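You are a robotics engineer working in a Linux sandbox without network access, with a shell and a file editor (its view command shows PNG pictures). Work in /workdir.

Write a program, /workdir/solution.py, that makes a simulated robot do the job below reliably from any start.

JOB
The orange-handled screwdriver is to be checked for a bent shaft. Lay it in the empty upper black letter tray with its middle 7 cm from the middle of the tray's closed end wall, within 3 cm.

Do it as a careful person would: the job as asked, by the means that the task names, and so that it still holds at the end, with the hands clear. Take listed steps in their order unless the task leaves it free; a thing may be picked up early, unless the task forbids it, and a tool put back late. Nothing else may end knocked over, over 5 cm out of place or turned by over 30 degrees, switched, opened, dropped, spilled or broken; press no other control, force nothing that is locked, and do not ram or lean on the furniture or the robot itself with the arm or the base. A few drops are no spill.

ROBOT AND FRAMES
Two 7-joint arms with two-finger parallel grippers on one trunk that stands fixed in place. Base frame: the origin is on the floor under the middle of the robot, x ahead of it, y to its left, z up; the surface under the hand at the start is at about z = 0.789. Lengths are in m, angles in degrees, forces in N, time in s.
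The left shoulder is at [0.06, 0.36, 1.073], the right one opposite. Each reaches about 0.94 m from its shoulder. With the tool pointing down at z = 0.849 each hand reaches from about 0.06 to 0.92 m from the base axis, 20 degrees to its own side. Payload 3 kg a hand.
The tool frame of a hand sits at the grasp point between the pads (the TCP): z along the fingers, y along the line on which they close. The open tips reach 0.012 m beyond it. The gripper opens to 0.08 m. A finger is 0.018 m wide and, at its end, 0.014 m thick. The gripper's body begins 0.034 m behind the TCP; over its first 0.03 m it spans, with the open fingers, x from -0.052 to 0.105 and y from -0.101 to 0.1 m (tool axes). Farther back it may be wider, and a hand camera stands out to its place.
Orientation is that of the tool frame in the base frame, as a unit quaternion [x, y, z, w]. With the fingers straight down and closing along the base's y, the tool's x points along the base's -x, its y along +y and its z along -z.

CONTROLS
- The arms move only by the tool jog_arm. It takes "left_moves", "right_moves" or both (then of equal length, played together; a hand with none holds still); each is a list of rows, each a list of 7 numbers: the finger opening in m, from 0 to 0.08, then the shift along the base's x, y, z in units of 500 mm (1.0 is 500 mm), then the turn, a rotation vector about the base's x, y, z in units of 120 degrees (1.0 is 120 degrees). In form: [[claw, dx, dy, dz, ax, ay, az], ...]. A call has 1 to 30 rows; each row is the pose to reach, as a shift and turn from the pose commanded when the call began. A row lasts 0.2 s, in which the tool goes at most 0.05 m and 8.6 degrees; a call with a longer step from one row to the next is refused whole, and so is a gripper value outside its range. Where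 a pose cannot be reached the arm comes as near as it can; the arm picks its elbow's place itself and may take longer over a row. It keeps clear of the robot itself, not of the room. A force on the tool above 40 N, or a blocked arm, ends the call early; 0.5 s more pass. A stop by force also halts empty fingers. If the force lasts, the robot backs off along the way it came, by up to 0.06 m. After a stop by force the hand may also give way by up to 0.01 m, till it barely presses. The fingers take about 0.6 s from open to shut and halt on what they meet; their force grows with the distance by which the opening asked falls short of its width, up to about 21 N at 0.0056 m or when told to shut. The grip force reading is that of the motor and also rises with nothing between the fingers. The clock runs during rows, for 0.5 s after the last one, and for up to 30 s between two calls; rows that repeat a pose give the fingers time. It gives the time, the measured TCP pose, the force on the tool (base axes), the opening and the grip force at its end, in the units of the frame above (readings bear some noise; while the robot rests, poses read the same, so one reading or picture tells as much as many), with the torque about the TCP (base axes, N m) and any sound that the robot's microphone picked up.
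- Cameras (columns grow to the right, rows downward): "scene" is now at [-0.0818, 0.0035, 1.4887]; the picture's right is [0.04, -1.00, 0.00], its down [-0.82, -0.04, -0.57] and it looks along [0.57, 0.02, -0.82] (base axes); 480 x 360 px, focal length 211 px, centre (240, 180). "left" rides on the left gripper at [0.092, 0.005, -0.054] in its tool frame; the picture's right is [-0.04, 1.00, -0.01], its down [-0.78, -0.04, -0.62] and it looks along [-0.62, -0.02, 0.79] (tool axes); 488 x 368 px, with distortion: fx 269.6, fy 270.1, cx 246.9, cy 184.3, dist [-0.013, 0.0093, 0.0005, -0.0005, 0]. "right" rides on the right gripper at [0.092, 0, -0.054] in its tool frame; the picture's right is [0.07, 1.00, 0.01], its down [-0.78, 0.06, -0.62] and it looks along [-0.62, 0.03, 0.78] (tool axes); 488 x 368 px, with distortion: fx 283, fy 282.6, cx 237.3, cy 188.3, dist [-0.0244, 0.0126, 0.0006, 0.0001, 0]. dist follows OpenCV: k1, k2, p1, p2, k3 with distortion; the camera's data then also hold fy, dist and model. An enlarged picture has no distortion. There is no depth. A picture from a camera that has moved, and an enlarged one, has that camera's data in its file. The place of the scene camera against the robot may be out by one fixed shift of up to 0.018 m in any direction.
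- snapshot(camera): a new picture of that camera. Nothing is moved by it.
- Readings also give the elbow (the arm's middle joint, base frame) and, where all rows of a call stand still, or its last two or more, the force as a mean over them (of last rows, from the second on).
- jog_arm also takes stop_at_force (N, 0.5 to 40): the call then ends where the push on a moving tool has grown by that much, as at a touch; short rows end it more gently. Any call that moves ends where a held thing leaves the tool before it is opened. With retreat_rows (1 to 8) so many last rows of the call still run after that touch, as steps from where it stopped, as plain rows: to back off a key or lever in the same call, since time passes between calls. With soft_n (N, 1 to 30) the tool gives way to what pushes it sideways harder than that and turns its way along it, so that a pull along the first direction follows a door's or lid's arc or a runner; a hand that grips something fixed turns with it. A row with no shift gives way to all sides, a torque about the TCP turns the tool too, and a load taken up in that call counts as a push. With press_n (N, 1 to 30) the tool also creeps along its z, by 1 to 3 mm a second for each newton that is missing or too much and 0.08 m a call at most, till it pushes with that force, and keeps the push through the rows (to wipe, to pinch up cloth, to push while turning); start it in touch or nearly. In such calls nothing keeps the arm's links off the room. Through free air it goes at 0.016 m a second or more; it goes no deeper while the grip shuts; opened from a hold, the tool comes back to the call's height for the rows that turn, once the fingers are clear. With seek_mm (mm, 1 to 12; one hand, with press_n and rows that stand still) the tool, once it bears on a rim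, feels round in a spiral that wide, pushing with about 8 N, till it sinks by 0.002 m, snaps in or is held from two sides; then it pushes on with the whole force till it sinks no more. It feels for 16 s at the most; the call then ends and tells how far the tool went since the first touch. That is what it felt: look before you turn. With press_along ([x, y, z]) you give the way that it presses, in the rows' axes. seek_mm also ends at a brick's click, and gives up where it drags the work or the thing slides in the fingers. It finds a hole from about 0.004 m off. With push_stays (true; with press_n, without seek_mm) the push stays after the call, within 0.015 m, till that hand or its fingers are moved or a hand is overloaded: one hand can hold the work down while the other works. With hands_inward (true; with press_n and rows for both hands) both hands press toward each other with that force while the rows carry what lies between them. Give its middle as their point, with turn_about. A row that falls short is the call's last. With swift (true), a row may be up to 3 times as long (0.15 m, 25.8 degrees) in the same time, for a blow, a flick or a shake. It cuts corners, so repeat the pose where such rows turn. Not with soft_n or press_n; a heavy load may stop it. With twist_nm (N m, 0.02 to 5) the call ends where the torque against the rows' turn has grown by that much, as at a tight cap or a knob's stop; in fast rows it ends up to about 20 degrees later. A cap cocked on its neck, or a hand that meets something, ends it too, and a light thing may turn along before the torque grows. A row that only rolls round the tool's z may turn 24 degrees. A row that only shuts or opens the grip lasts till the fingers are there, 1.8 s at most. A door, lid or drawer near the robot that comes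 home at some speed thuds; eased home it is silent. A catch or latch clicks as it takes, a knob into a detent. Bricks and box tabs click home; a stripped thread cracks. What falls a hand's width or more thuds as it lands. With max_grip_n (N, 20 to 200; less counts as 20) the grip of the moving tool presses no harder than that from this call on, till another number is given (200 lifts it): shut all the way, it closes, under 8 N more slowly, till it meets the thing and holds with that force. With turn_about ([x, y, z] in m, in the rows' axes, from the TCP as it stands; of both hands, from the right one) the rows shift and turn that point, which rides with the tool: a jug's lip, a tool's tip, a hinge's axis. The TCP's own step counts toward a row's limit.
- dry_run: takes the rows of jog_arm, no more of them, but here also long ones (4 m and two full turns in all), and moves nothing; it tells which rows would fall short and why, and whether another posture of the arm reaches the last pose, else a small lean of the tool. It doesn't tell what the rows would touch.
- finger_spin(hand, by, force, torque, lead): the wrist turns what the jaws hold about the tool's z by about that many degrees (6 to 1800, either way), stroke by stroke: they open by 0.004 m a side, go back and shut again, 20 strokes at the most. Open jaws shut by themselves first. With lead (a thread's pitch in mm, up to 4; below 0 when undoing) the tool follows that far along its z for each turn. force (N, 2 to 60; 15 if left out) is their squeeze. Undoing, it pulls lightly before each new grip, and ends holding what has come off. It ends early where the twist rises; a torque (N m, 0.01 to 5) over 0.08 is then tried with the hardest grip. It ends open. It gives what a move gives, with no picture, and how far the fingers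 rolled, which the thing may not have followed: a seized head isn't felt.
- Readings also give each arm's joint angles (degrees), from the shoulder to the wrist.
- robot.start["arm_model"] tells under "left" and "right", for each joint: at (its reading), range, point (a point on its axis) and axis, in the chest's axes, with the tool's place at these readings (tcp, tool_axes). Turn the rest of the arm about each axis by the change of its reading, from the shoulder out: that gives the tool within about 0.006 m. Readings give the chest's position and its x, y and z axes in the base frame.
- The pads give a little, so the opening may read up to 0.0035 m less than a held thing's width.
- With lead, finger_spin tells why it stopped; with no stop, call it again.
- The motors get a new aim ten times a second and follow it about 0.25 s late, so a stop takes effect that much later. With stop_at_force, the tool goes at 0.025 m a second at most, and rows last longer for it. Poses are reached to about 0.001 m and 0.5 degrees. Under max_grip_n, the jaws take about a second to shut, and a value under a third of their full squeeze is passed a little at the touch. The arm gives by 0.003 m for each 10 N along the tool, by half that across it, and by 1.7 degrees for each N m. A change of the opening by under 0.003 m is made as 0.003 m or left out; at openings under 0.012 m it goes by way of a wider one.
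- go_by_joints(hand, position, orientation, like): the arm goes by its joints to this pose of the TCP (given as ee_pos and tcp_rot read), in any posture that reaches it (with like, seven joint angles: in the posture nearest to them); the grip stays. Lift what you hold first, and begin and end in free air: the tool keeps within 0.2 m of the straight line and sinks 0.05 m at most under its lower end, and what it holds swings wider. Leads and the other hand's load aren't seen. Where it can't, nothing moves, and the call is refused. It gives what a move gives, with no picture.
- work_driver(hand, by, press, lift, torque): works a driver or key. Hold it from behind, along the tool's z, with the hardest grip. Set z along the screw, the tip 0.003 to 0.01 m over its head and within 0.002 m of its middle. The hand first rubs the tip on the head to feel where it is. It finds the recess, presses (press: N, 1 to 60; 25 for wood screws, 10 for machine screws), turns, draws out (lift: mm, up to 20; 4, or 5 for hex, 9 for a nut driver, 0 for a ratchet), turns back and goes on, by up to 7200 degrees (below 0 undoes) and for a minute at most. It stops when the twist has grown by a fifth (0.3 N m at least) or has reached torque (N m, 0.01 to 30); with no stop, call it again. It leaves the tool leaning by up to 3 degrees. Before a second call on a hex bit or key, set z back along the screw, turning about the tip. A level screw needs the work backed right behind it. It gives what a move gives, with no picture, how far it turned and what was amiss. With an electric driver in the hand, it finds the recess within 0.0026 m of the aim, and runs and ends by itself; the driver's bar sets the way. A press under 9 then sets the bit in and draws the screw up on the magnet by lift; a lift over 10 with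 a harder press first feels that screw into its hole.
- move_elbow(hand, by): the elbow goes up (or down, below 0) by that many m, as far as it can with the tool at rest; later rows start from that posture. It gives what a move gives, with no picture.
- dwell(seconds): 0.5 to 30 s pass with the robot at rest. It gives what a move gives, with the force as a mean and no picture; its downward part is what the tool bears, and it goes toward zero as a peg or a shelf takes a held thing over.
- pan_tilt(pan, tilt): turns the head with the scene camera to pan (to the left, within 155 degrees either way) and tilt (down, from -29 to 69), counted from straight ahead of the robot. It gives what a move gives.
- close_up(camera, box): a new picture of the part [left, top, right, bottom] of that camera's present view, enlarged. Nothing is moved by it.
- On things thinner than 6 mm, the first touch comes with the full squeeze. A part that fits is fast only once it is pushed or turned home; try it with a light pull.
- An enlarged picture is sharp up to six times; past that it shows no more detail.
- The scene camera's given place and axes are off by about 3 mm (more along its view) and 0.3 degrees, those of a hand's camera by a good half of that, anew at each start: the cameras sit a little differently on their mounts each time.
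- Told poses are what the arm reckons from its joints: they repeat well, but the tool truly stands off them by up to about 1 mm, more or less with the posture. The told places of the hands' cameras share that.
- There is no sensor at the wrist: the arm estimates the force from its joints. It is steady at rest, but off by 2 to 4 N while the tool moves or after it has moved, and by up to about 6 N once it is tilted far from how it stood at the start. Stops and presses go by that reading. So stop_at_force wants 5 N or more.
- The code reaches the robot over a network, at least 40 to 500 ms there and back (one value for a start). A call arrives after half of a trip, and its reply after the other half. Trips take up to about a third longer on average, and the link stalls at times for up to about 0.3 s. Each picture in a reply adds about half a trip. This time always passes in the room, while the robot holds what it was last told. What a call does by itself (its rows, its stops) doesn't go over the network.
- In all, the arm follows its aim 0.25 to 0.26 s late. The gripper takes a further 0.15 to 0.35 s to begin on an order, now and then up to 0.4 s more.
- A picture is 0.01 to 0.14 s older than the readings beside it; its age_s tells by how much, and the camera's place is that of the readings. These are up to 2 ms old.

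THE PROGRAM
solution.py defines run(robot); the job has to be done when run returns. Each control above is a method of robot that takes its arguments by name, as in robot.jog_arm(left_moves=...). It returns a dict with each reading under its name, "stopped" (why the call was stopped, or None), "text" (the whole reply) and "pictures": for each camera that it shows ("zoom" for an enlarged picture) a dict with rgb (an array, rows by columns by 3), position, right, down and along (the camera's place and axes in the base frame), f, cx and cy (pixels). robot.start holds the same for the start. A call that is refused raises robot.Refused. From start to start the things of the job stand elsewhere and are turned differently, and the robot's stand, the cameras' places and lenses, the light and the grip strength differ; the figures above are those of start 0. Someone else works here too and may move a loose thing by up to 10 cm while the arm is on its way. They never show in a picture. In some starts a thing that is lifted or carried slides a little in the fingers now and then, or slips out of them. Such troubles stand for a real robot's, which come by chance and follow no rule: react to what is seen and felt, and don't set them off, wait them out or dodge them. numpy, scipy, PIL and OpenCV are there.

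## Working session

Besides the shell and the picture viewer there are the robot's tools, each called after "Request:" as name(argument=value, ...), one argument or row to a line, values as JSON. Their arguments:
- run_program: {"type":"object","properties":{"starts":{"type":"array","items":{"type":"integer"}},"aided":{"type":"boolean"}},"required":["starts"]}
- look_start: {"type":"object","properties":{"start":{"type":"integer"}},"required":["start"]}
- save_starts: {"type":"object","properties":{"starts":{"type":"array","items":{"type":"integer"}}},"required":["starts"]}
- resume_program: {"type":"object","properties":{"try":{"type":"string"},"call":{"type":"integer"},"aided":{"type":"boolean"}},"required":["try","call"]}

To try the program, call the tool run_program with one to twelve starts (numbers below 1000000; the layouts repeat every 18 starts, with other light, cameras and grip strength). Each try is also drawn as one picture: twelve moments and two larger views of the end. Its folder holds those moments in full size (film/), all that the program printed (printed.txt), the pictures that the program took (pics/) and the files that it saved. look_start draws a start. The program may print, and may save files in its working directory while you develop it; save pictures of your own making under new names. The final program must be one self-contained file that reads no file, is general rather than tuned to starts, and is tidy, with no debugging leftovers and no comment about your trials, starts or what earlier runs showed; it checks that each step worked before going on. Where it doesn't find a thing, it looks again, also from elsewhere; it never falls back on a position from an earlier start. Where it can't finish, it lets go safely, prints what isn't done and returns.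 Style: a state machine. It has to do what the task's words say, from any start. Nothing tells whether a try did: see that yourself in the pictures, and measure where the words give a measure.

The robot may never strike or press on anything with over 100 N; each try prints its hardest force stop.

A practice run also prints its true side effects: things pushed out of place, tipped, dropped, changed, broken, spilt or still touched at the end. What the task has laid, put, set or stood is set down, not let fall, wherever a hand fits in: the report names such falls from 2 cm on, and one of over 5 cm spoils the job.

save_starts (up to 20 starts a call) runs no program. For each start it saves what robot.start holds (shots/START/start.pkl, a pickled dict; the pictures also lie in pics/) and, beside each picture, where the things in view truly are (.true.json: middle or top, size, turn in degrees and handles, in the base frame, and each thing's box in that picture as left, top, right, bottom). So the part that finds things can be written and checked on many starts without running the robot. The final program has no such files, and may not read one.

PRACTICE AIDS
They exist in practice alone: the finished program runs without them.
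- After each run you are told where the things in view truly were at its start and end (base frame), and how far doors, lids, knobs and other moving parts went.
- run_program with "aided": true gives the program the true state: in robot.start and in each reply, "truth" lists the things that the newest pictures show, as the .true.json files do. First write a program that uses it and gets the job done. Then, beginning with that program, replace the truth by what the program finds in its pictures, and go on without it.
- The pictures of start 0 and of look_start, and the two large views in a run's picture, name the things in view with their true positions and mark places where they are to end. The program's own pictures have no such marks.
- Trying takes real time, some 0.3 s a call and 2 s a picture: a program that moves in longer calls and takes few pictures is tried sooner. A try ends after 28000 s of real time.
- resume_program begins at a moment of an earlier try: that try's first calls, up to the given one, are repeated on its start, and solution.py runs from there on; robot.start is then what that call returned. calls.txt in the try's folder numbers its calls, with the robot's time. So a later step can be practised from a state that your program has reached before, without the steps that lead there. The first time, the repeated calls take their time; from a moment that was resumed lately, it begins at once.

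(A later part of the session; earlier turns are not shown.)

View /workdir/dev/m0.png

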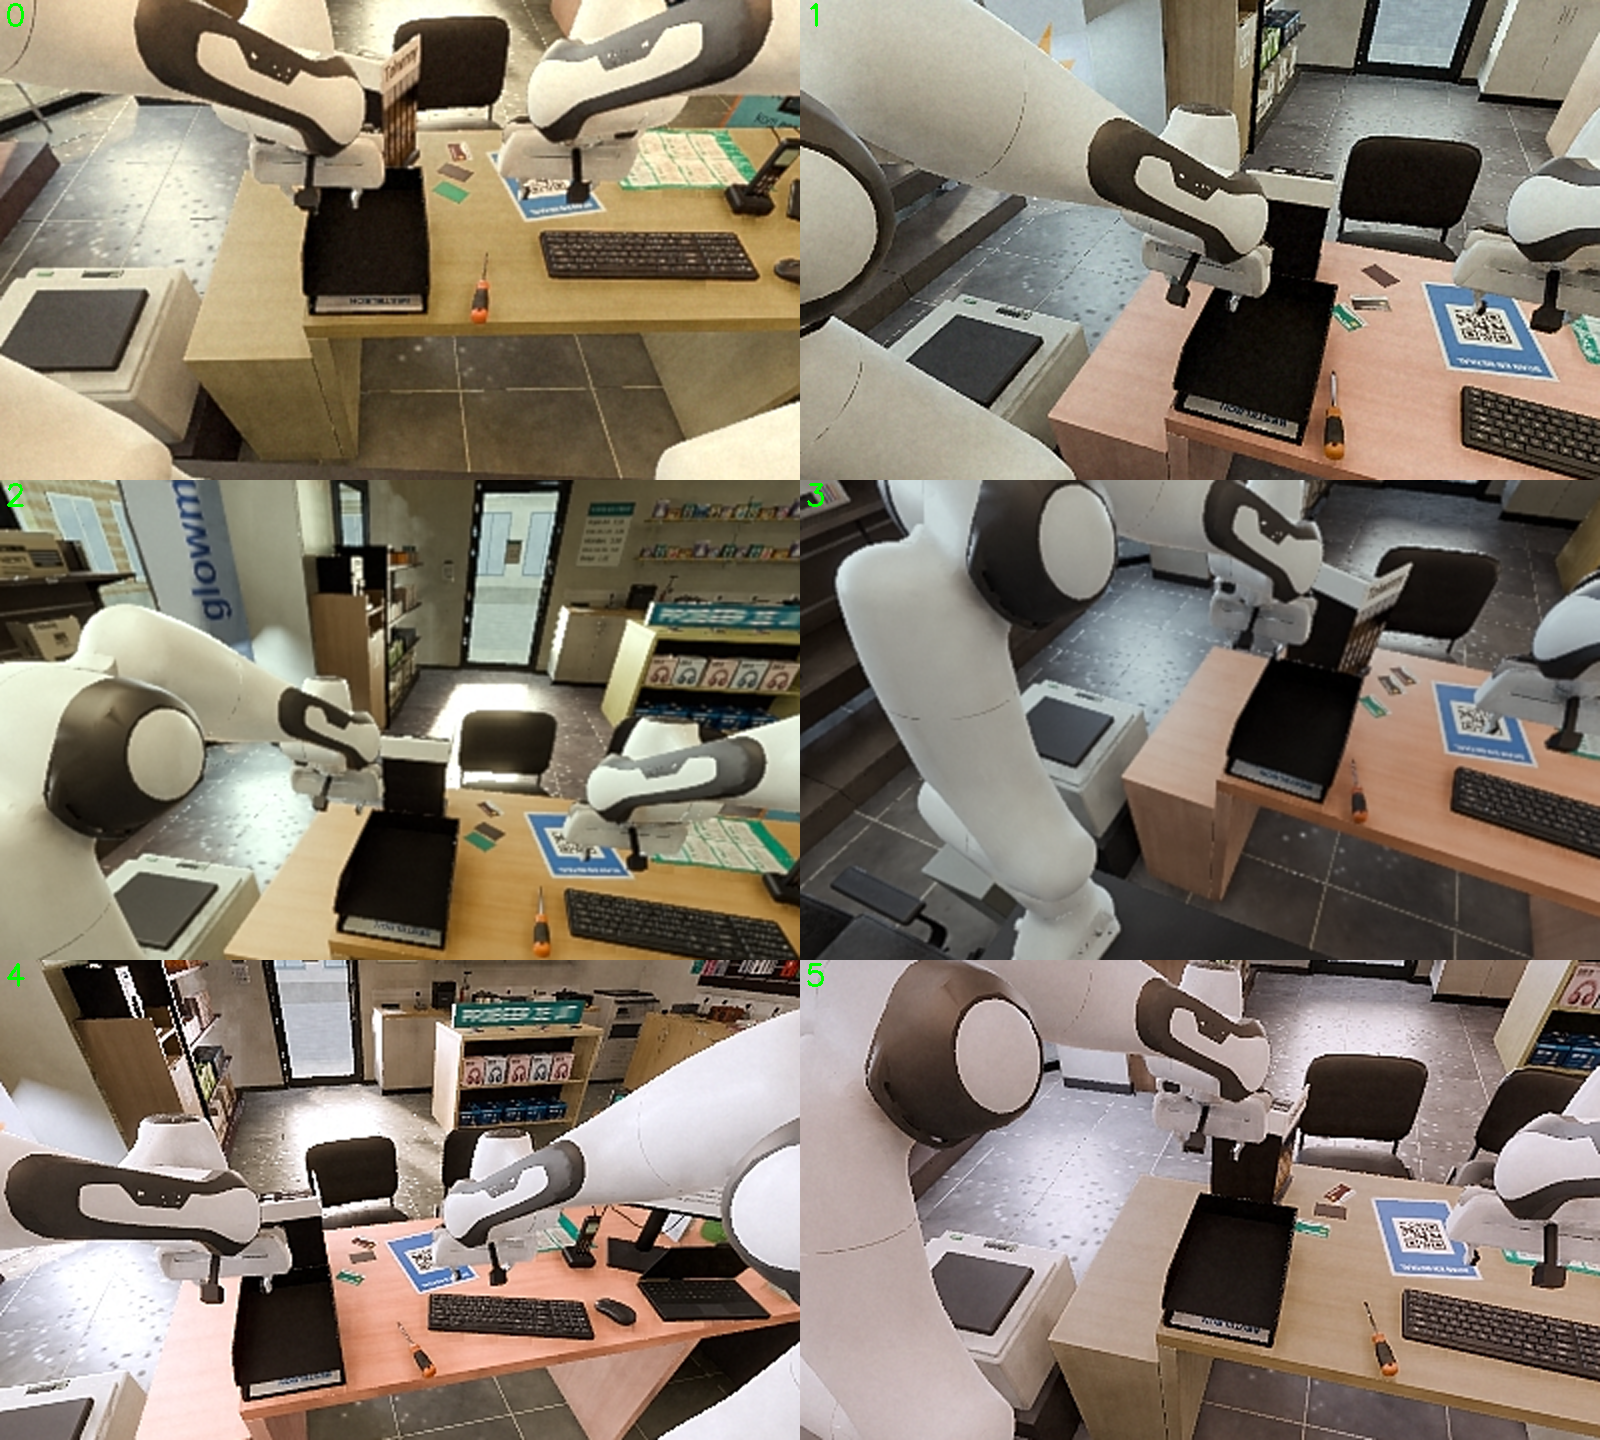

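View /workdir/dev/m1.png

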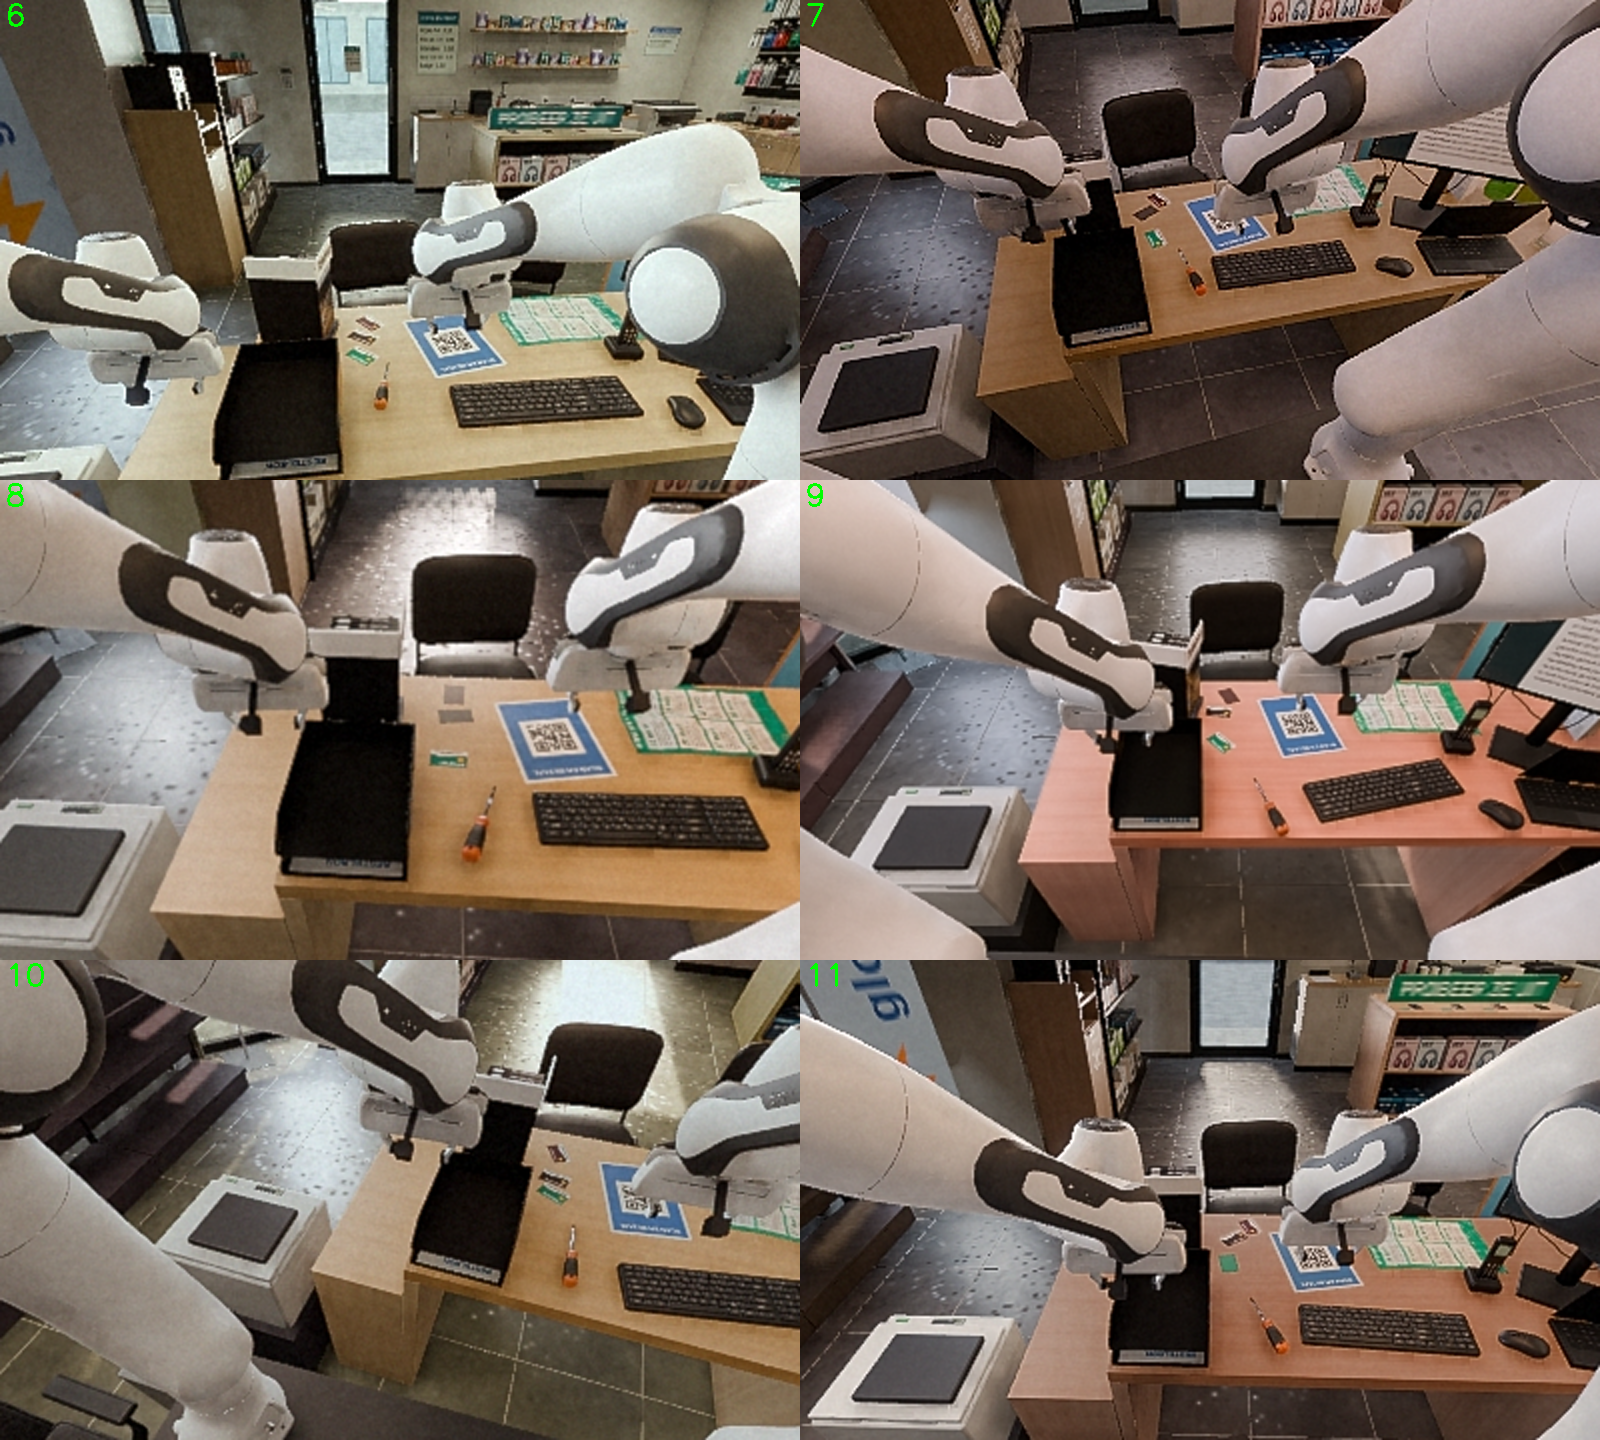

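View /workdir/dev/m2.png

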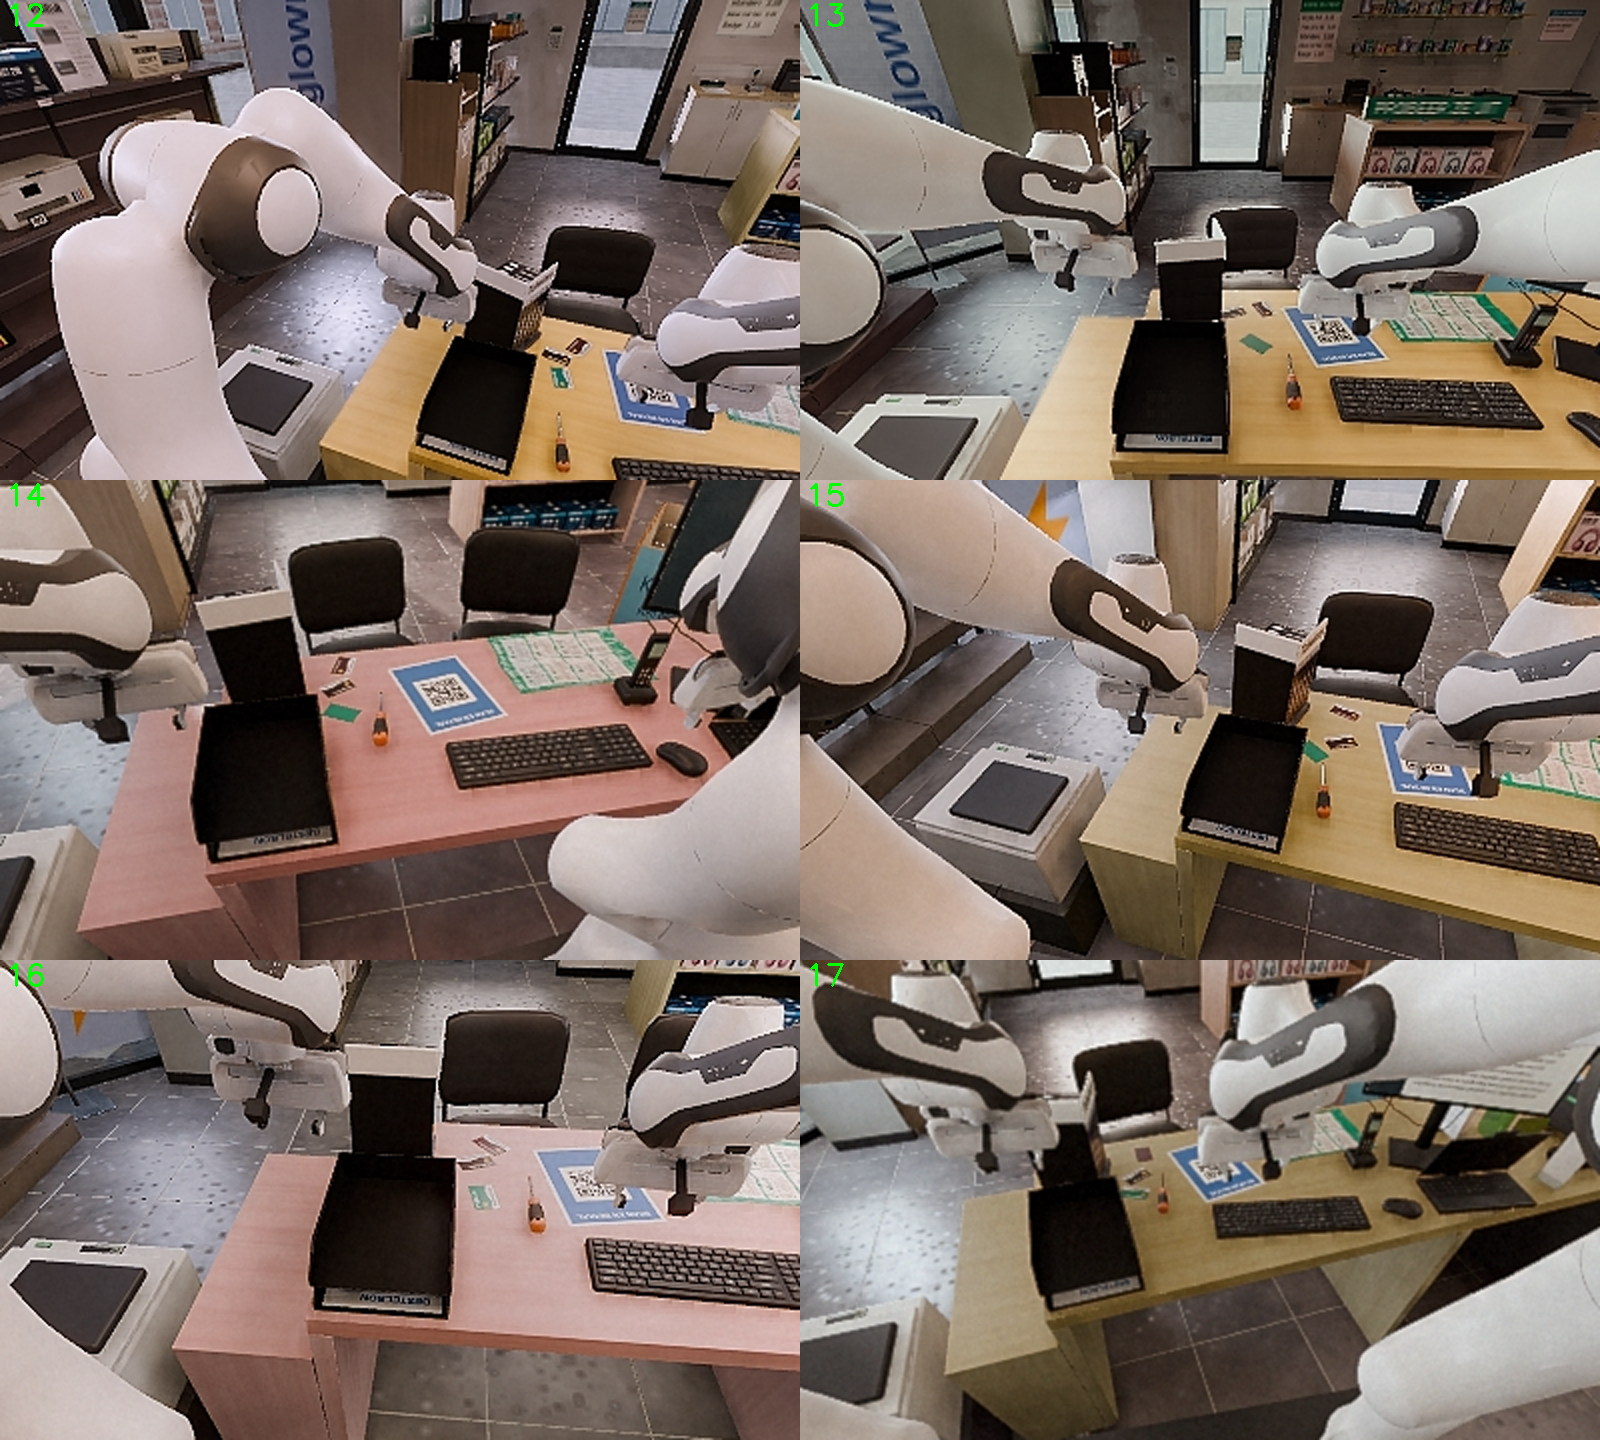

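```bash
cd /workdir && python3 -c "
import json,pickle
for s in range(18):
    d=pickle.load(open(f'shots/{s}/start.pkl','rb'))
    print(s,d['head pan, tilt'],d['left_ee_pos'],d['right_ee_pos'],d['left_tcp_rot'],d['pictures']['scene']['position'],d['pictures']['scene']['f'])
    seen={}
    for c in ('scene','left','right'):
      t=json.load(open(f'/workdir/shots/{s}/pics/000_{c}.true.json'))
      for x in t['things']:
        seen[(x['name'],str(x.get('centre')))]=x
    for x in seen.values():
        if 'screw' in x['name'] or x['name']=='upper letter tray' or 'display' in x['name']: print('   ',x['name'],x['centre'],x['size'],x['yaw'],x['tilt'],x['foot_top_z'],x.get('handles',''))
    print('    ',sorted({x['name'] for x in seen.values()}-{'cross screwdriver','upper letter tray','upper letter tray inside','lower letter tray','order form'}))
"
```

```text
0 [2.5, 55.1] [0.5152, 0.1589, 1.0303] [0.5422, -0.2221, 1.0341] [0.0, 1.0, 0.0, 0.0] [-0.0818  0.0035  1.4887] 210.6
    cross screwdriver [0.549, -0.144, 0.805] [0.211, 0.035, 0.032] -9.0 0 [0.789, 0.821] [[0.491, -0.135, 0.804]]
    upper letter tray [0.626, 0.104, 0.882] [0.332, 0.245, 0.062] 4.0 0 [0.851, 0.913] 
     ['HDMI cable box', 'keyboard', 'prepaid card']
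1 [23.8, 44.3] [0.4683, 0.2677, 1.0239] [0.5659, -0.1764, 1.0573] [-0.001, 1.0, 0.0, 0.0] [-0.0773  0.0383  1.5054] 229.6
    cross screwdriver [0.516, 0.021, 0.797] [0.214, 0.035, 0.032] 12.0 0 [0.78, 0.813] [[0.458, 0.008, 0.796]]
    upper letter tray [0.576, 0.191, 0.874] [0.331, 0.244, 0.062] 5.0 0 [0.843, 0.905] 
    cable display [0.9, 0.233, 0.936] [0.181, 0.207, 0.31] 95.0 0 [0.78, 1.091] 
     ['HDMI cable box', 'cable display', 'keyboard', 'payment leaflet', 'prepaid card']
2 [11.6, 35.2] [0.618, 0.3076, 1.0334] [0.5835, -0.2671, 1.0123] [0.0, 1.0, 0.0, -0.001] [-0.0635  0.0207  1.5212] 191.3
    cross screwdriver [0.593, -0.177, 0.812] [0.222, 0.037, 0.033] -5.0 0 [0.795, 0.829] [[0.532, -0.172, 0.811]]
    upper letter tray [0.629, 0.159, 0.89] [0.337, 0.248, 0.063] 0.0 0 [0.858, 0.921] 
    cable display [0.95, 0.173, 0.953] [0.184, 0.211, 0.316] 90.0 0 [0.795, 1.111] 
     ['HDMI cable box', 'cable display', 'keyboard', 'payment leaflet', 'prepaid card']
3 [21.1, 56.3] [0.6436, 0.1865, 1.0331] [0.5391, -0.3111, 1.0444] [0.0, 1.0, 0.0, 0.0] [-0.0888  0.029   1.4869] 181.8
    cross screwdriver [0.547, -0.117, 0.809] [0.196, 0.032, 0.03] 12.0 0 [0.794, 0.823] [[0.494, -0.129, 0.808]]
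    upper letter tray [0.646, 0.063, 0.887] [0.332, 0.245, 0.062] -2.0 0 [0.856, 0.918] 
    cable display [0.976, 0.028, 0.949] [0.181, 0.207, 0.311] 61.0 0 [0.794, 1.105] 
     ['HDMI cable box', 'cable display', 'keyboard']
4 [-5.7, 42.8] [0.4758, 0.2151, 1.0502] [0.5374, -0.2417, 0.9923] [-0.001, 1.0, 0.0, 0.0] [-0.0683 -0.0096  1.5078] 195.1
    cross screwdriver [0.558, -0.113, 0.755] [0.194, 0.032, 0.029] 19.0 0 [0.741, 0.77] [[0.507, -0.131, 0.755]]
    upper letter tray [0.612, 0.183, 0.828] [0.311, 0.229, 0.058] 6.0 0 [0.799, 0.857] 
     ['HDMI cable box', 'keyboard']
5 [14.2, 49.9] [0.6691, 0.1869, 1.011] [0.4901, -0.2974, 1.0123] [0.0, 1.0, 0.0, -0.001] [-0.0781  0.0217  1.4964] 228.8
    cross screwdriver [0.537, -0.197, 0.736] [0.185, 0.031, 0.028] 16.0 0 [0.723, 0.75] [[0.488, -0.211, 0.736]]
    upper letter tray [0.612, 0.117, 0.809] [0.308, 0.227, 0.058] 0.0 0 [0.78, 0.838] 
    cable display [0.94, 0.127, 0.867] [0.168, 0.192, 0.288] 79.0 0 [0.723, 1.011] 
     ['HDMI cable box', 'cable display', 'keyboard', 'prepaid card']
6 [-7.9, 34.1] [0.5555, 0.3098, 1.0193] [0.6389, -0.2334, 1.0566] [-0.001, 1.0, 0.0, -0.001] [-0.0616 -0.0142  1.5231] 209.1
    cross screwdriver [0.779, -0.095, 0.809] [0.195, 0.032, 0.029] -12.0 0 [0.794, 0.824] [[0.727, -0.084, 0.809]]
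    upper letter tray [0.678, 0.139, 0.888] [0.331, 0.244, 0.062] -1.0 0 [0.857, 0.919] 
     ['HDMI cable box', 'keyboard', 'payment leaflet', 'prepaid card']
7 [-15.5, 55.4] [0.592, 0.1258, 0.9913] [0.4915, -0.3061, 0.9924] [0.0, 1.0, 0.0, -0.001] [-0.0851 -0.0218  1.4883] 181.9
    cross screwdriver [0.678, -0.193, 0.72] [0.206, 0.034, 0.031] 5.0 0 [0.705, 0.736] [[0.622, -0.199, 0.72]]
    upper letter tray [0.646, 0.058, 0.79] [0.301, 0.222, 0.056] -3.0 0 [0.761, 0.818] 
    cable display [0.934, 0.047, 0.846] [0.165, 0.188, 0.282] 88.0 0 [0.705, 0.987] 
     ['HDMI cable box', 'cable display', 'keyboard']
8 [-2.5, 48.4] [0.5898, 0.1804, 0.9783] [0.5823, -0.3665, 1.0] [0.0, 1.0, 0.0, 0.0] [-0.0738 -0.004   1.4988] 248.7
    cross screwdriver [0.558, -0.196, 0.754] [0.215, 0.036, 0.032] -23.0 0 [0.738, 0.77] [[0.504, -0.173, 0.753]]
    upper letter tray [0.593, 0.057, 0.825] [0.312, 0.23, 0.059] -6.0 0 [0.796, 0.855] 
    cable display [0.875, 0.028, 0.884] [0.171, 0.195, 0.293] 84.0 0 [0.738, 1.03] 
     ['HDMI cable box', 'cable display', 'keyboard', 'payment leaflet', 'prepaid card']
9 [1.1, 52.9] [0.5124, 0.1718, 0.9629] [0.5587, -0.2241, 1.0147] [-0.001, 1.0, 0.0, 0.0] [-0.0789  0.0016  1.4919] 195.2
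    cross screwdriver [0.557, -0.153, 0.719] [0.197, 0.033, 0.03] 18.0 0 [0.704, 0.734] [[0.505, -0.17, 0.719]]
    upper letter tray [0.619, 0.122, 0.787] [0.295, 0.217, 0.055] 1.0 0 [0.76, 0.815] 
    cable display [0.915, 0.112, 0.842] [0.161, 0.184, 0.276] 77.0 0 [0.704, 0.981] 
     ['HDMI cable box', 'cable display', 'keyboard', 'prepaid card']
10 [16.2, 56.4] [0.5005, 0.1583, 1.0255] [0.5093, -0.2999, 0.9846] [0.0, 1.0, 0.0, 0.0] [-0.0866  0.0225  1.4868] 203.5
    cross screwdriver [0.623, -0.201, 0.73] [0.204, 0.034, 0.031] 0.0 0 [0.714, 0.745] [[0.566, -0.2, 0.729]]
    upper letter tray [0.637, 0.048, 0.798] [0.299, 0.221, 0.056] -3.0 0 [0.77, 0.827] 
     ['HDMI cable box', 'keyboard', 'prepaid card']
11 [-0.4, 44.0] [0.5046, 0.1146, 0.9856] [0.6204, -0.2687, 0.9545] [0.001, 1.0, 0.001, -0.001] [-6.890e-02 -7.000e-04  1.506e+00] 214.5
    cross screwdriver [0.652, -0.175, 0.724] [0.2, 0.033, 0.03] 17.0 0 [0.709, 0.739] [[0.599, -0.192, 0.723]]
    upper letter tray [0.677, 0.073, 0.792] [0.298, 0.219, 0.056] -2.0 0 [0.764, 0.82] 
     ['keyboard', 'payment leaflet', 'prepaid card']
12 [22.2, 40.6] [0.618, 0.2598, 0.944] [0.5211, -0.2099, 0.9754] [0.001, 1.0, 0.0, -0.001] [-0.073   0.0371  1.5117] 202.2
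    cross screwdriver [0.605, -0.086, 0.709] [0.176, 0.029, 0.026] 9.0 0 [0.696, 0.722] [[0.557, -0.094, 0.708]]
    upper letter tray [0.613, 0.116, 0.778] [0.295, 0.217, 0.055] 1.0 0 [0.751, 0.806] 
    cable display [0.92, 0.113, 0.834] [0.161, 0.184, 0.276] 68.0 0 [0.696, 0.972] 
     ['HDMI cable box', 'cable display', 'keyboard', 'prepaid card']
13 [8.6, 37.8] [0.5712, 0.3284, 1.1195] [0.5958, -0.1981, 1.053] [0.0, 1.0, 0.0, 0.0] [-0.0645  0.015   1.5166] 186.2
    cross screwdriver [0.688, -0.13, 0.818] [0.223, 0.037, 0.034] 2.0 0 [0.801, 0.834] [[0.626, -0.132, 0.817]]
    upper letter tray [0.585, 0.162, 0.896] [0.338, 0.249, 0.063] 7.0 0 [0.864, 0.927] 
    cable display [0.935, 0.192, 0.959] [0.185, 0.211, 0.317] 107.0 0 [0.801, 1.117] 
     ['HDMI cable box', 'cable display', 'keyboard', 'payment leaflet', 'prepaid card']
14 [-16.2, 51.0] [0.4968, 0.1915, 1.0853] [0.3332, -0.6787, 1.0402] [0.0, 1.0, 0.0, 0.0] [-0.0801 -0.0244  1.4948] 217.0
    cross screwdriver [0.798, -0.224, 0.799] [0.223, 0.037, 0.034] -15.0 0 [0.783, 0.816] [[0.739, -0.208, 0.799]]
    upper letter tray [0.617, 0.062, 0.876] [0.333, 0.246, 0.062] -5.0 0 [0.845, 0.908] 
     ['computer mouse', 'keyboard']
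15 [10.7, 50.3] [0.5454, 0.2302, 0.9963] [0.4882, -0.2931, 1.0055] [0.0, 1.0, 0.0, 0.0] [-0.0773  0.0163  1.4958] 206.7
    cross screwdriver [0.691, -0.143, 0.749] [0.201, 0.033, 0.03] 0.0 0 [0.734, 0.765] [[0.635, -0.143, 0.749]]
    upper letter tray [0.639, 0.047, 0.822] [0.311, 0.229, 0.058] -6.0 0 [0.793, 0.851] 
     ['HDMI cable box', 'keyboard']
16 [11.1, 47.9] [0.6015, 0.3292, 1.0919] [0.6114, -0.2471, 1.0142] [0.0, 1.0, 0.0, 0.0] [-0.0747  0.0176  1.4997] 248.1
    cross screwdriver [0.869, -0.104, 0.815] [0.209, 0.035, 0.032] 6.0 0 [0.799, 0.831] [[0.811, -0.11, 0.814]]
    upper letter tray [0.65, 0.179, 0.893] [0.333, 0.245, 0.062] 6.0 0 [0.861, 0.924] 
    cable display [0.977, 0.226, 0.955] [0.182, 0.208, 0.312] 94.0 0 [0.799, 1.111] 
     ['HDMI cable box', 'cable display', 'keyboard', 'payment leaflet', 'prepaid card']
17 [-10.3, 53.6] [0.5958, 0.2257, 1.0497] [0.4964, -0.2203, 1.0465] [0.0, 1.0, 0.0, 0.0] [-0.0811 -0.0151  1.4908] 189.2
    cross screwdriver [0.846, -0.071, 0.764] [0.194, 0.032, 0.029] -6.0 0 [0.749, 0.778] [[0.793, -0.066, 0.763]]
    upper letter tray [0.629, 0.146, 0.837] [0.312, 0.23, 0.059] 7.0 0 [0.808, 0.866] 
    cable display [0.942, 0.169, 0.896] [0.171, 0.195, 0.293] 82.0 0 [0.749, 1.042] 
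     ['HDMI cable box', 'cable display', 'keyboard']
```

Request:
save_starts(
  starts=[18,19,21,33,34,37,55,73,91,1001,1002,1003,1004,1005,1006,1007,1008,1009,1010,1011],
)

```text
shots/18: start.pkl, pics/000_scene.true.json, pics/000_right.true.json, pics/000_left.true.json
shots/19: start.pkl, pics/000_scene.true.json, pics/000_right.true.json, pics/000_left.true.json
shots/21: start.pkl, pics/000_scene.true.json, pics/000_right.true.json, pics/000_left.true.json
shots/33: start.pkl, pics/000_scene.true.json, pics/000_right.true.json, pics/000_left.true.json
shots/34: start.pkl, pics/000_scene.true.json, pics/000_right.true.json, pics/000_left.true.json
shots/37: start.pkl, pics/000_scene.true.json, pics/000_right.true.json, pics/000_left.true.json
shots/55: start.pkl, pics/000_scene.true.json, pics/000_right.true.json, pics/000_left.true.json
shots/73: start.pkl, pics/000_scene.true.json, pics/000_right.true.json, pics/000_left.true.json
shots/91: start.pkl, pics/000_scene.true.json, pics/000_right.true.json, pics/000_left.true.json
shots/1001: start.pkl, pics/000_scene.true.json, pics/000_right.true.json, pics/000_left.true.json
shots/1002: start.pkl, pics/000_scene.true.json, pics/000_right.true.json, pics/000_left.true.json
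shots/1003: start.pkl, pics/000_scene.true.json, pics/000_right.true.json, pics/000_left.true.json
shots/1004: start.pkl, pics/000_scene.true.json, pics/000_right.true.json, pics/000_left.true.json
shots/1005: start.pkl, pics/000_scene.true.json, pics/000_right.true.json, pics/000_left.true.json
shots/1006: start.pkl, pics/000_scene.true.json, pics/000_right.true.json, pics/000_left.true.json
shots/1007: start.pkl, pics/000_scene.true.json, pics/000_right.true.json, pics/000_left.true.json
shots/1008: start.pkl, pics/000_scene.true.json, pics/000_right.true.json, pics/000_left.true.json
shots/1009: start.pkl, pics/000_scene.true.json, pics/000_right.true.json, pics/000_left.true.json
shots/1010: start.pkl, pics/000_scene.true.json, pics/000_right.true.json, pics/000_left.true.json
shots/1011: start.pkl, pics/000_scene.true.json, pics/000_right.true.json, pics/000_left.true.json
```

```bash
cd /workdir && cat > dev/lay.py <<'E'
import json,pickle,os,numpy as np
for s in sorted(map(int,os.listdir('shots')),key=lambda s:(s%18,s)):
    t={x['name']:x for x in json.load(open(f'/workdir/shots/{s}/pics/000_scene.true.json'))['things']}
    a,b,i=t['cross screwdriver'],t['upper letter tray'],t['upper letter tray inside']
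    y=np.radians(b['yaw']);R=np.array([[np.cos(y),np.sin(y)],[-np.sin(y),np.cos(y)]])
    h=R@(np.array(a['handles'][0][:2])-b['centre'][:2])
    print(s%18,s,a['centre'],a['size'][0],a['yaw'],'|',b['centre'],b['size'][0],b['yaw'],'inW',i['size'][1],'gap %.3f u %.3f'%(-h[1]-b['size'][1]/2,h[0]),'desk/L %.3f'%(a['foot_top_z'][0]/b['size'][0]))
E
python3 dev/lay.py
```

```text
0 0 [0.549, -0.144, 0.805] 0.211 -9.0 | [0.626, 0.104, 0.882] 0.332 4.0 inW 0.232 gap 0.107 u -0.151 desk/L 2.377
0 18 [0.549, -0.144, 0.805] 0.211 -9.0 | [0.626, 0.104, 0.882] 0.332 4.0 inW 0.232 gap 0.107 u -0.151 desk/L 2.377
0 1008 [0.549, -0.144, 0.805] 0.211 -9.0 | [0.626, 0.104, 0.882] 0.332 4.0 inW 0.232 gap 0.107 u -0.151 desk/L 2.377
1 1 [0.516, 0.021, 0.797] 0.214 12.0 | [0.576, 0.191, 0.874] 0.331 5.0 inW 0.232 gap 0.050 u -0.134 desk/L 2.356
1 19 [0.516, 0.021, 0.797] 0.214 12.0 | [0.576, 0.191, 0.874] 0.331 5.0 inW 0.232 gap 0.050 u -0.134 desk/L 2.356
1 37 [0.516, 0.021, 0.797] 0.214 12.0 | [0.576, 0.191, 0.874] 0.331 5.0 inW 0.232 gap 0.050 u -0.134 desk/L 2.356
1 55 [0.516, 0.021, 0.797] 0.214 12.0 | [0.576, 0.191, 0.874] 0.331 5.0 inW 0.232 gap 0.050 u -0.134 desk/L 2.356
1 73 [0.516, 0.021, 0.797] 0.214 12.0 | [0.576, 0.191, 0.874] 0.331 5.0 inW 0.232 gap 0.050 u -0.134 desk/L 2.356
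1 91 [0.516, 0.021, 0.797] 0.214 12.0 | [0.576, 0.191, 0.874] 0.331 5.0 inW 0.232 gap 0.050 u -0.134 desk/L 2.356
1 1009 [0.516, 0.021, 0.797] 0.214 12.0 | [0.576, 0.191, 0.874] 0.331 5.0 inW 0.232 gap 0.050 u -0.134 desk/L 2.356
2 2 [0.593, -0.177, 0.812] 0.222 -5.0 | [0.629, 0.159, 0.89] 0.337 0.0 inW 0.236 gap 0.207 u -0.097 desk/L 2.359
2 1010 [0.593, -0.177, 0.812] 0.222 -5.0 | [0.629, 0.159, 0.89] 0.337 0.0 inW 0.236 gap 0.207 u -0.097 desk/L 2.359
3 3 [0.547, -0.117, 0.809] 0.196 12.0 | [0.646, 0.063, 0.887] 0.332 -2.0 inW 0.232 gap 0.075 u -0.145 desk/L 2.392
3 21 [0.547, -0.117, 0.809] 0.196 12.0 | [0.646, 0.063, 0.887] 0.332 -2.0 inW 0.232 gap 0.075 u -0.145 desk/L 2.392
3 1011 [0.547, -0.117, 0.809] 0.196 12.0 | [0.646, 0.063, 0.887] 0.332 -2.0 inW 0.232 gap 0.075 u -0.145 desk/L 2.392
4 4 [0.558, -0.113, 0.755] 0.194 19.0 | [0.612, 0.183, 0.828] 0.311 6.0 inW 0.217 gap 0.187 u -0.137 desk/L 2.383
5 5 [0.537, -0.197, 0.736] 0.185 16.0 | [0.612, 0.117, 0.809] 0.308 0.0 inW 0.215 gap 0.215 u -0.124 desk/L 2.347
6 6 [0.779, -0.095, 0.809] 0.195 -12.0 | [0.678, 0.139, 0.888] 0.331 -1.0 inW 0.232 gap 0.100 u 0.053 desk/L 2.399
7 7 [0.678, -0.193, 0.72] 0.206 5.0 | [0.646, 0.058, 0.79] 0.301 -3.0 inW 0.211 gap 0.147 u -0.011 desk/L 2.342
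8 8 [0.558, -0.196, 0.754] 0.215 -23.0 | [0.593, 0.057, 0.825] 0.312 -6.0 inW 0.219 gap 0.123 u -0.064 desk/L 2.365
9 9 [0.557, -0.153, 0.719] 0.197 18.0 | [0.619, 0.122, 0.787] 0.295 1.0 inW 0.206 gap 0.181 u -0.119 desk/L 2.386
10 10 [0.623, -0.201, 0.73] 0.204 0.0 | [0.637, 0.048, 0.798] 0.299 -3.0 inW 0.21 gap 0.141 u -0.058 desk/L 2.388
11 11 [0.652, -0.175, 0.724] 0.2 17.0 | [0.677, 0.073, 0.792] 0.298 -2.0 inW 0.208 gap 0.158 u -0.069 desk/L 2.379
11 1001 [0.652, -0.175, 0.724] 0.2 17.0 | [0.677, 0.073, 0.792] 0.298 -2.0 inW 0.208 gap 0.158 u -0.069 desk/L 2.379
12 12 [0.605, -0.086, 0.709] 0.176 9.0 | [0.613, 0.116, 0.778] 0.295 1.0 inW 0.206 gap 0.100 u -0.060 desk/L 2.359
12 1002 [0.605, -0.086, 0.709] 0.176 9.0 | [0.613, 0.116, 0.778] 0.295 1.0 inW 0.206 gap 0.100 u -0.060 desk/L 2.359
13 13 [0.688, -0.13, 0.818] 0.223 2.0 | [0.585, 0.162, 0.896] 0.338 7.0 inW 0.236 gap 0.172 u 0.005 desk/L 2.370
13 1003 [0.688, -0.13, 0.818] 0.223 2.0 | [0.585, 0.162, 0.896] 0.338 7.0 inW 0.236 gap 0.172 u 0.005 desk/L 2.370
14 14 [0.798, -0.224, 0.799] 0.223 -15.0 | [0.617, 0.062, 0.876] 0.333 -5.0 inW 0.233 gap 0.135 u 0.145 desk/L 2.351
14 1004 [0.798, -0.224, 0.799] 0.223 -15.0 | [0.617, 0.062, 0.876] 0.333 -5.0 inW 0.233 gap 0.135 u 0.145 desk/L 2.351
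15 15 [0.691, -0.143, 0.749] 0.201 0.0 | [0.639, 0.047, 0.822] 0.311 -6.0 inW 0.218 gap 0.075 u 0.016 desk/L 2.360
15 33 [0.691, -0.143, 0.749] 0.201 0.0 | [0.639, 0.047, 0.822] 0.311 -6.0 inW 0.218 gap 0.075 u 0.016 desk/L 2.360
15 1005 [0.691, -0.143, 0.749] 0.201 0.0 | [0.639, 0.047, 0.822] 0.311 -6.0 inW 0.218 gap 0.075 u 0.016 desk/L 2.360
16 16 [0.869, -0.104, 0.815] 0.209 6.0 | [0.65, 0.179, 0.893] 0.333 6.0 inW 0.233 gap 0.182 u 0.130 desk/L 2.399
16 34 [0.869, -0.104, 0.815] 0.209 6.0 | [0.65, 0.179, 0.893] 0.333 6.0 inW 0.233 gap 0.182 u 0.130 desk/L 2.399
16 1006 [0.869, -0.104, 0.815] 0.209 6.0 | [0.65, 0.179, 0.893] 0.333 6.0 inW 0.233 gap 0.182 u 0.130 desk/L 2.399
17 17 [0.846, -0.071, 0.764] 0.194 -6.0 | [0.629, 0.146, 0.837] 0.312 7.0 inW 0.218 gap 0.115 u 0.137 desk/L 2.401
17 1007 [0.846, -0.072, 0.764] 0.194 -6.0 | [0.629, 0.146, 0.837] 0.312 7.0 inW 0.218 gap 0.115 u 0.137 desk/L 2.401
```

```bash
cd /workdir && cat > dev/xlib.py <<'E'
import numpy as np, cv2, pickle, time
from scipy.spatial.transform import Rotation as Rot
DOWN=Rot.from_quat([0,1,0,0])
def ori(yaw=0,pitch=0,roll=0):
    return Rot.from_euler('z',yaw,degrees=True)*Rot.from_euler('x',roll,degrees=True)*Rot.from_euler('y',pitch,degrees=True)*DOWN
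class X:
    def __init__(s,robot):
        s.r=robot; s.last=robot.start
        s.cmd={h:(np.array(s.last[h+'_ee_pos']),Rot.from_quat(s.last[h+'_tcp_rot'])) for h in('left','right')}
        s.claw={'left':0.08,'right':0.08}
    def move(s,h,p=None,R=None,claw=None,step=0.04,**kw):
        p0,R0=s.cmd[h]
        p=p0 if p is None else np.array(p,float); R=R0 if R is None else R
        if claw is not None: s.claw[h]=claw
        d=p-p0; w=(R*R0.inv()).as_rotvec(degrees=True)
        n=max(1,int(np.ceil(max(np.linalg.norm(d)/step,np.linalg.norm(w)/8))))
        k=0
        while k<n:
            m=min(30,n-k)
            rows=[[s.claw[h],*(d*i/n/0.5).tolist(),*(w*i/n/120).tolist()] for i in range(1,m+1)]
            s.last=s.r.jog_arm(**{h+'_moves':rows},**kw); k+=m
            if s.last['stopped']: break
        s.cmd[h]=(p,R)
        e=np.linalg.norm(np.array(s.last[h+'_ee_pos'])-p)
        if s.last['stopped'] or e>0.004:
            print('SHORT',e,s.last['text'])
            s.cmd[h]=(np.array(s.last[h+'_ee_pos']),Rot.from_quat(s.last[h+'_tcp_rot']))
        return s.last
E
cat dev/xlib.py > solution.py; cat >> solution.py <<'E'
def proj(c,P):
    d=np.array(P)-c['position']; z=d@c['along']
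    return np.array([c['cx']+c['f']*(d@c['right'])/z,c['cy']+c['f']*(d@c['down'])/z])
def run(robot):
    x=X(robot); out={}
    r=robot.pan_tilt(pan=0,tilt=42); print(r['text'],r['pictures'].keys())
    r=x.move('left',[0.45,0.45,1.1]); print(r['text'],r['pictures'].keys(),r.keys())
    sc=robot.snapshot(camera='scene'); print(sc['text'],sc.keys()); sc=sc['pictures']['scene']
    def zoom(name,P,w):
        u=proj(sc,P); r=robot.close_up(camera='scene',box=[int(u[0]-w),int(u[1]-.75*w),int(u[0]+w),int(u[1]+.75*w)]); print(r['text'][:300]); out[name]=r['pictures']['zoom']
        print({k:(v if k!='rgb' else v.shape) for k,v in out[name].items()})
    zoom('tray',[0.626,0.104,0.87],60)
    zoom('sd',[0.549,-0.144,0.805],40)
    for yaw in (0,90,180):
        x.move('right',[0.45,-0.1,1.25],ori(yaw))
        print(x.last['right_joint angles'])
        if yaw==0: x.move('left',[0.45,0.25,1.2],ori(-90,-50))
        out[f'h{yaw}']=robot.close_up(camera='left',box=[94,70,394,296])['pictures']['zoom']; out[f'h{yaw}']['pose']=x.cmd['right']
    x.move('left',[0.45,0.45,1.2],ori(0))
    x.move('right',[0.45,-0.14,1.1],ori(90))
    x.move('right',[0.57,-0.14,1.0],ori(0,35))
    out['top']=robot.snapshot(camera='right')['pictures']['right']
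    out['topz']=robot.close_up(camera='right',box=[140,50,340,330])['pictures']['zoom']
    print(out['topz']['rgb'].shape)
    pickle.dump(out,open('x1.pkl','wb'))
E
```

```text
(no output)
```

Request:
run_program(
  starts=[0],
  aided=true,
)

```text
start 0: the program ran to its end; ended at 26 s after 17 calls; force stops 0; side effects: none; picture: runs/003_start0/film.png
truly, at the start (base frame, m): cross screwdriver middle [0.549, -0.144, 0.805], turned -9.0 degrees; upper letter tray inside top [0.626, 0.104, 0.854], turned 4.0 degrees; upper letter tray middle [0.626, 0.104, 0.882], turned 4.0 degrees; lower letter tray middle [0.626, 0.104, 0.82], turned 4.0 degrees; order form middle [0.626, 0.104, 0.792], its own corners [[0.787, 0.005, 0.792], [0.773, 0.222, 0.793], [0.466, 0.203, 0.793], [0.479, -0.014, 0.792]], 100% lying open; keyboard middle [0.655, -0.518, 0.802], turned -88.0 degrees; HDMI cable box middle [0.917, 0.15, 0.924], turned 64.0 degrees; prepaid card middle [0.881, -0.086, 0.789], turned -127.0 degrees; HDMI cable box middle [0.944, 0.137, 0.924], turned 64.0 degrees
truly, at the end (base frame, m): cross screwdriver middle [0.549, -0.144, 0.805], turned -9.0 degrees; upper letter tray inside top [0.626, 0.104, 0.854], turned 4.0 degrees; upper letter tray middle [0.626, 0.104, 0.882], turned 4.0 degrees; lower letter tray middle [0.626, 0.104, 0.82], turned 4.0 degrees; order form middle [0.626, 0.104, 0.792], its own corners [[0.787, 0.005, 0.792], [0.773, 0.222, 0.793], [0.466, 0.203, 0.793], [0.479, -0.014, 0.792]], 100% lying open; prepaid card middle [0.881, -0.086, 0.789], turned -127.0 degrees; keyboard middle [0.655, -0.518, 0.802], turned -88.0 degrees
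.0, 1.0, 0.0, 0.0]
right_force: [0.3, 0.0, 0.1]
right_ft_torque: [0.0, 0.04, -0.01]
right_grip_width: 0.0801
right_grip_force: 0.0
right_joint angles: [10.5, -5.4, 5.3, 130.7, 0.6, 54.8, 15.5]
right_elbow: [0.1089, -0.3431, 1.395]
chest position: [-0.0001, 0.0, 1.073]
chest axes: [[1.0, 0.0, 0.0], [0.0, 1.0, 0.0], [0.0, 0.0, 1.0]]
head pan, tilt: [0.0, 42.0] dict_keys([])
clock: 4.2
left_ee_pos: [0.4509, 0.4492, 1.0998]
left_tcp_rot: [0.0, 1.0, 0.0, 0.0]
left_force: [-1.5, 0.8, -1.4]
left_ft_torque: [-0.13, -0.26, -0.06]
left_grip_width: 0.0801
left_grip_force: 0.1
left_joint angles: [3.6, -28.0, -14.8, 141.6, -7.6, 65.8, -6.4]
left_elbow: [-0.0168, 0.3861, 1.389]
right_ee_pos: [0.5421, -0.2221, 1.034]
right_tcp_rot: [0.0, 1.0, 0.0, 0.0]
right_force: [1.0, 0.9, 0.3]
right_ft_torque: [-0.1, 0.1, 0.04]
right_grip_width: 0.0801
right_grip_force: 0.0
right_joint angles: [10.5, -5.4, 5.3, 130.7, 0.6, 54.8, 15.5]
right_elbow: [0.1099, -0.343, 1.3951]
left joints allow a turn about the tool's z of: [250.0, -190.0]
chest position: [-0.0002, 0.0, 1.073]
chest axes: [[1.0, 0.0, 0.0001], [0.0, 1.0, 0.0], [-0.0001, 0.0, 1.0]]
head pan, tilt: [0.0, 42.0] dict_keys([]) dict_keys(['stopped', 'text', 'clock', 'left_ee_pos', 'left_tcp_rot', 'left_force', 'left_ft_torque', 'left_grip_width', 'left_grip_force', 'left_joint angles', 'left_elbow', 'right_ee_pos', 'right_tcp_rot', 'right_force', 'right_ft_torque', 'right_grip_width', 'right_grip_force', 'right_joint angles', 'right_elbow', "left joints allow a turn about the tool's z of", 'chest position', 'chest axes', 'head pan, tilt', 'truth', 'pictures'])
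taken dict_keys(['stopped', 'text', 'taken', 'truth', 'pictures'])
4.00 times; it has an f, cx and cy of its own
{'position': array([-6.7000e-02, -1.0000e-04,  1.5094e+00]), 'right': array([-5.e-04, -1.e+00,  0.e+00]), 'down': array([-6.687e-01,  3.000e-04, -7.436e-01]), 'along': array([ 7.436e-01, -4.000e-04, -6.687e-01]), 'f': 842.4, 'cx': 336.0, 'cy': 172.0, 'age_s': 0.035, 'rgb': (360, 480, 3)}
6.00 times; it has an f, cx and cy of its own
{'position': array([-6.7000e-02, -1.0000e-04,  1.5094e+00]), 'right': array([-5.e-04, -1.e+00,  0.e+00]), 'down': array([-6.687e-01,  4.000e-04, -7.435e-01]), 'along': array([ 7.435e-01, -4.000e-04, -6.687e-01]), 'f': 1263.7, 'cx': 48.0, 'cy': 30.0, 'age_s': 0.041, 'rgb': (360, 480, 3)}
[16.9, -16.7, 14.2, 109.8, 3.9, 86.4, 30.3]
[27.0, -16.0, 5.6, 109.6, 1.5, 86.5, -58.0]
[36.7, -16.1, -2.5, 109.8, -0.8, 86.3, -145.8]
(372, 488, 3)
```

```bash
cd /workdir && ls runs runs/003_start0 runs/003_start0/*/ | head -70; cat runs/003_start0/calls.txt | cut -c1-150; grep -A3 SHORT runs/003_start0/printed.txt; python3 -c "
import pickle,cv2,numpy as np
o=pickle.load(open('runs/003_start0/x1.pkl','rb'))
ims=[cv2.resize(o[k]['rgb'][:,:,::-1],(640,480),interpolation=cv2.INTER_CUBIC) for k in ('tray','sd','h0','h90','top','topz')]
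cv2.imwrite('dev/a.png',np.vstack([np.hstack(ims[i:i+2]) for i in (0,2,4)]))
"
```

```text
runs:
003_start0

runs/003_start0:
calls.txt
film
film.png
pics
printed.txt
solution.py
x1.pkl

runs/003_start0/film/:
00_0s.png
01_0s.png
02_4s.png
03_4s.png
04_10s.png
05_10s.png
06_16s.png
07_16s.png
08_23s.png
09_23s.png
10_26s.png
11_26s.png

runs/003_start0/pics/:
000_left.json
000_left.png
000_right.json
000_right.png
000_scene.json
000_scene.png
003_scene.json
003_scene.png
004_zoom.json
004_zoom.png
005_zoom.json
005_zoom.png
009_zoom.json
009_zoom.png
011_zoom.json
011_zoom.png
014_zoom.json
014_zoom.png
019_right.json
019_right.png
020_zoom.json
020_zoom.png
1 1.2 s pan_tilt
2 4.2 s jog_arm
3 4.2 s snapshot
4 4.4 s close_up
5 4.5 s close_up
6 6.5 s jog_arm
7 9.7 s jog_arm
8 9.8 s close_up
9 12.9 s jog_arm
10 12.9 s close_up
11 16.0 s jog_arm
12 16.1 s close_up
13 20.2 s jog_arm
14 23.1 s jog_arm
15 26.1 s jog_arm
16 26.2 s snapshot
17 26.4 s close_up
```

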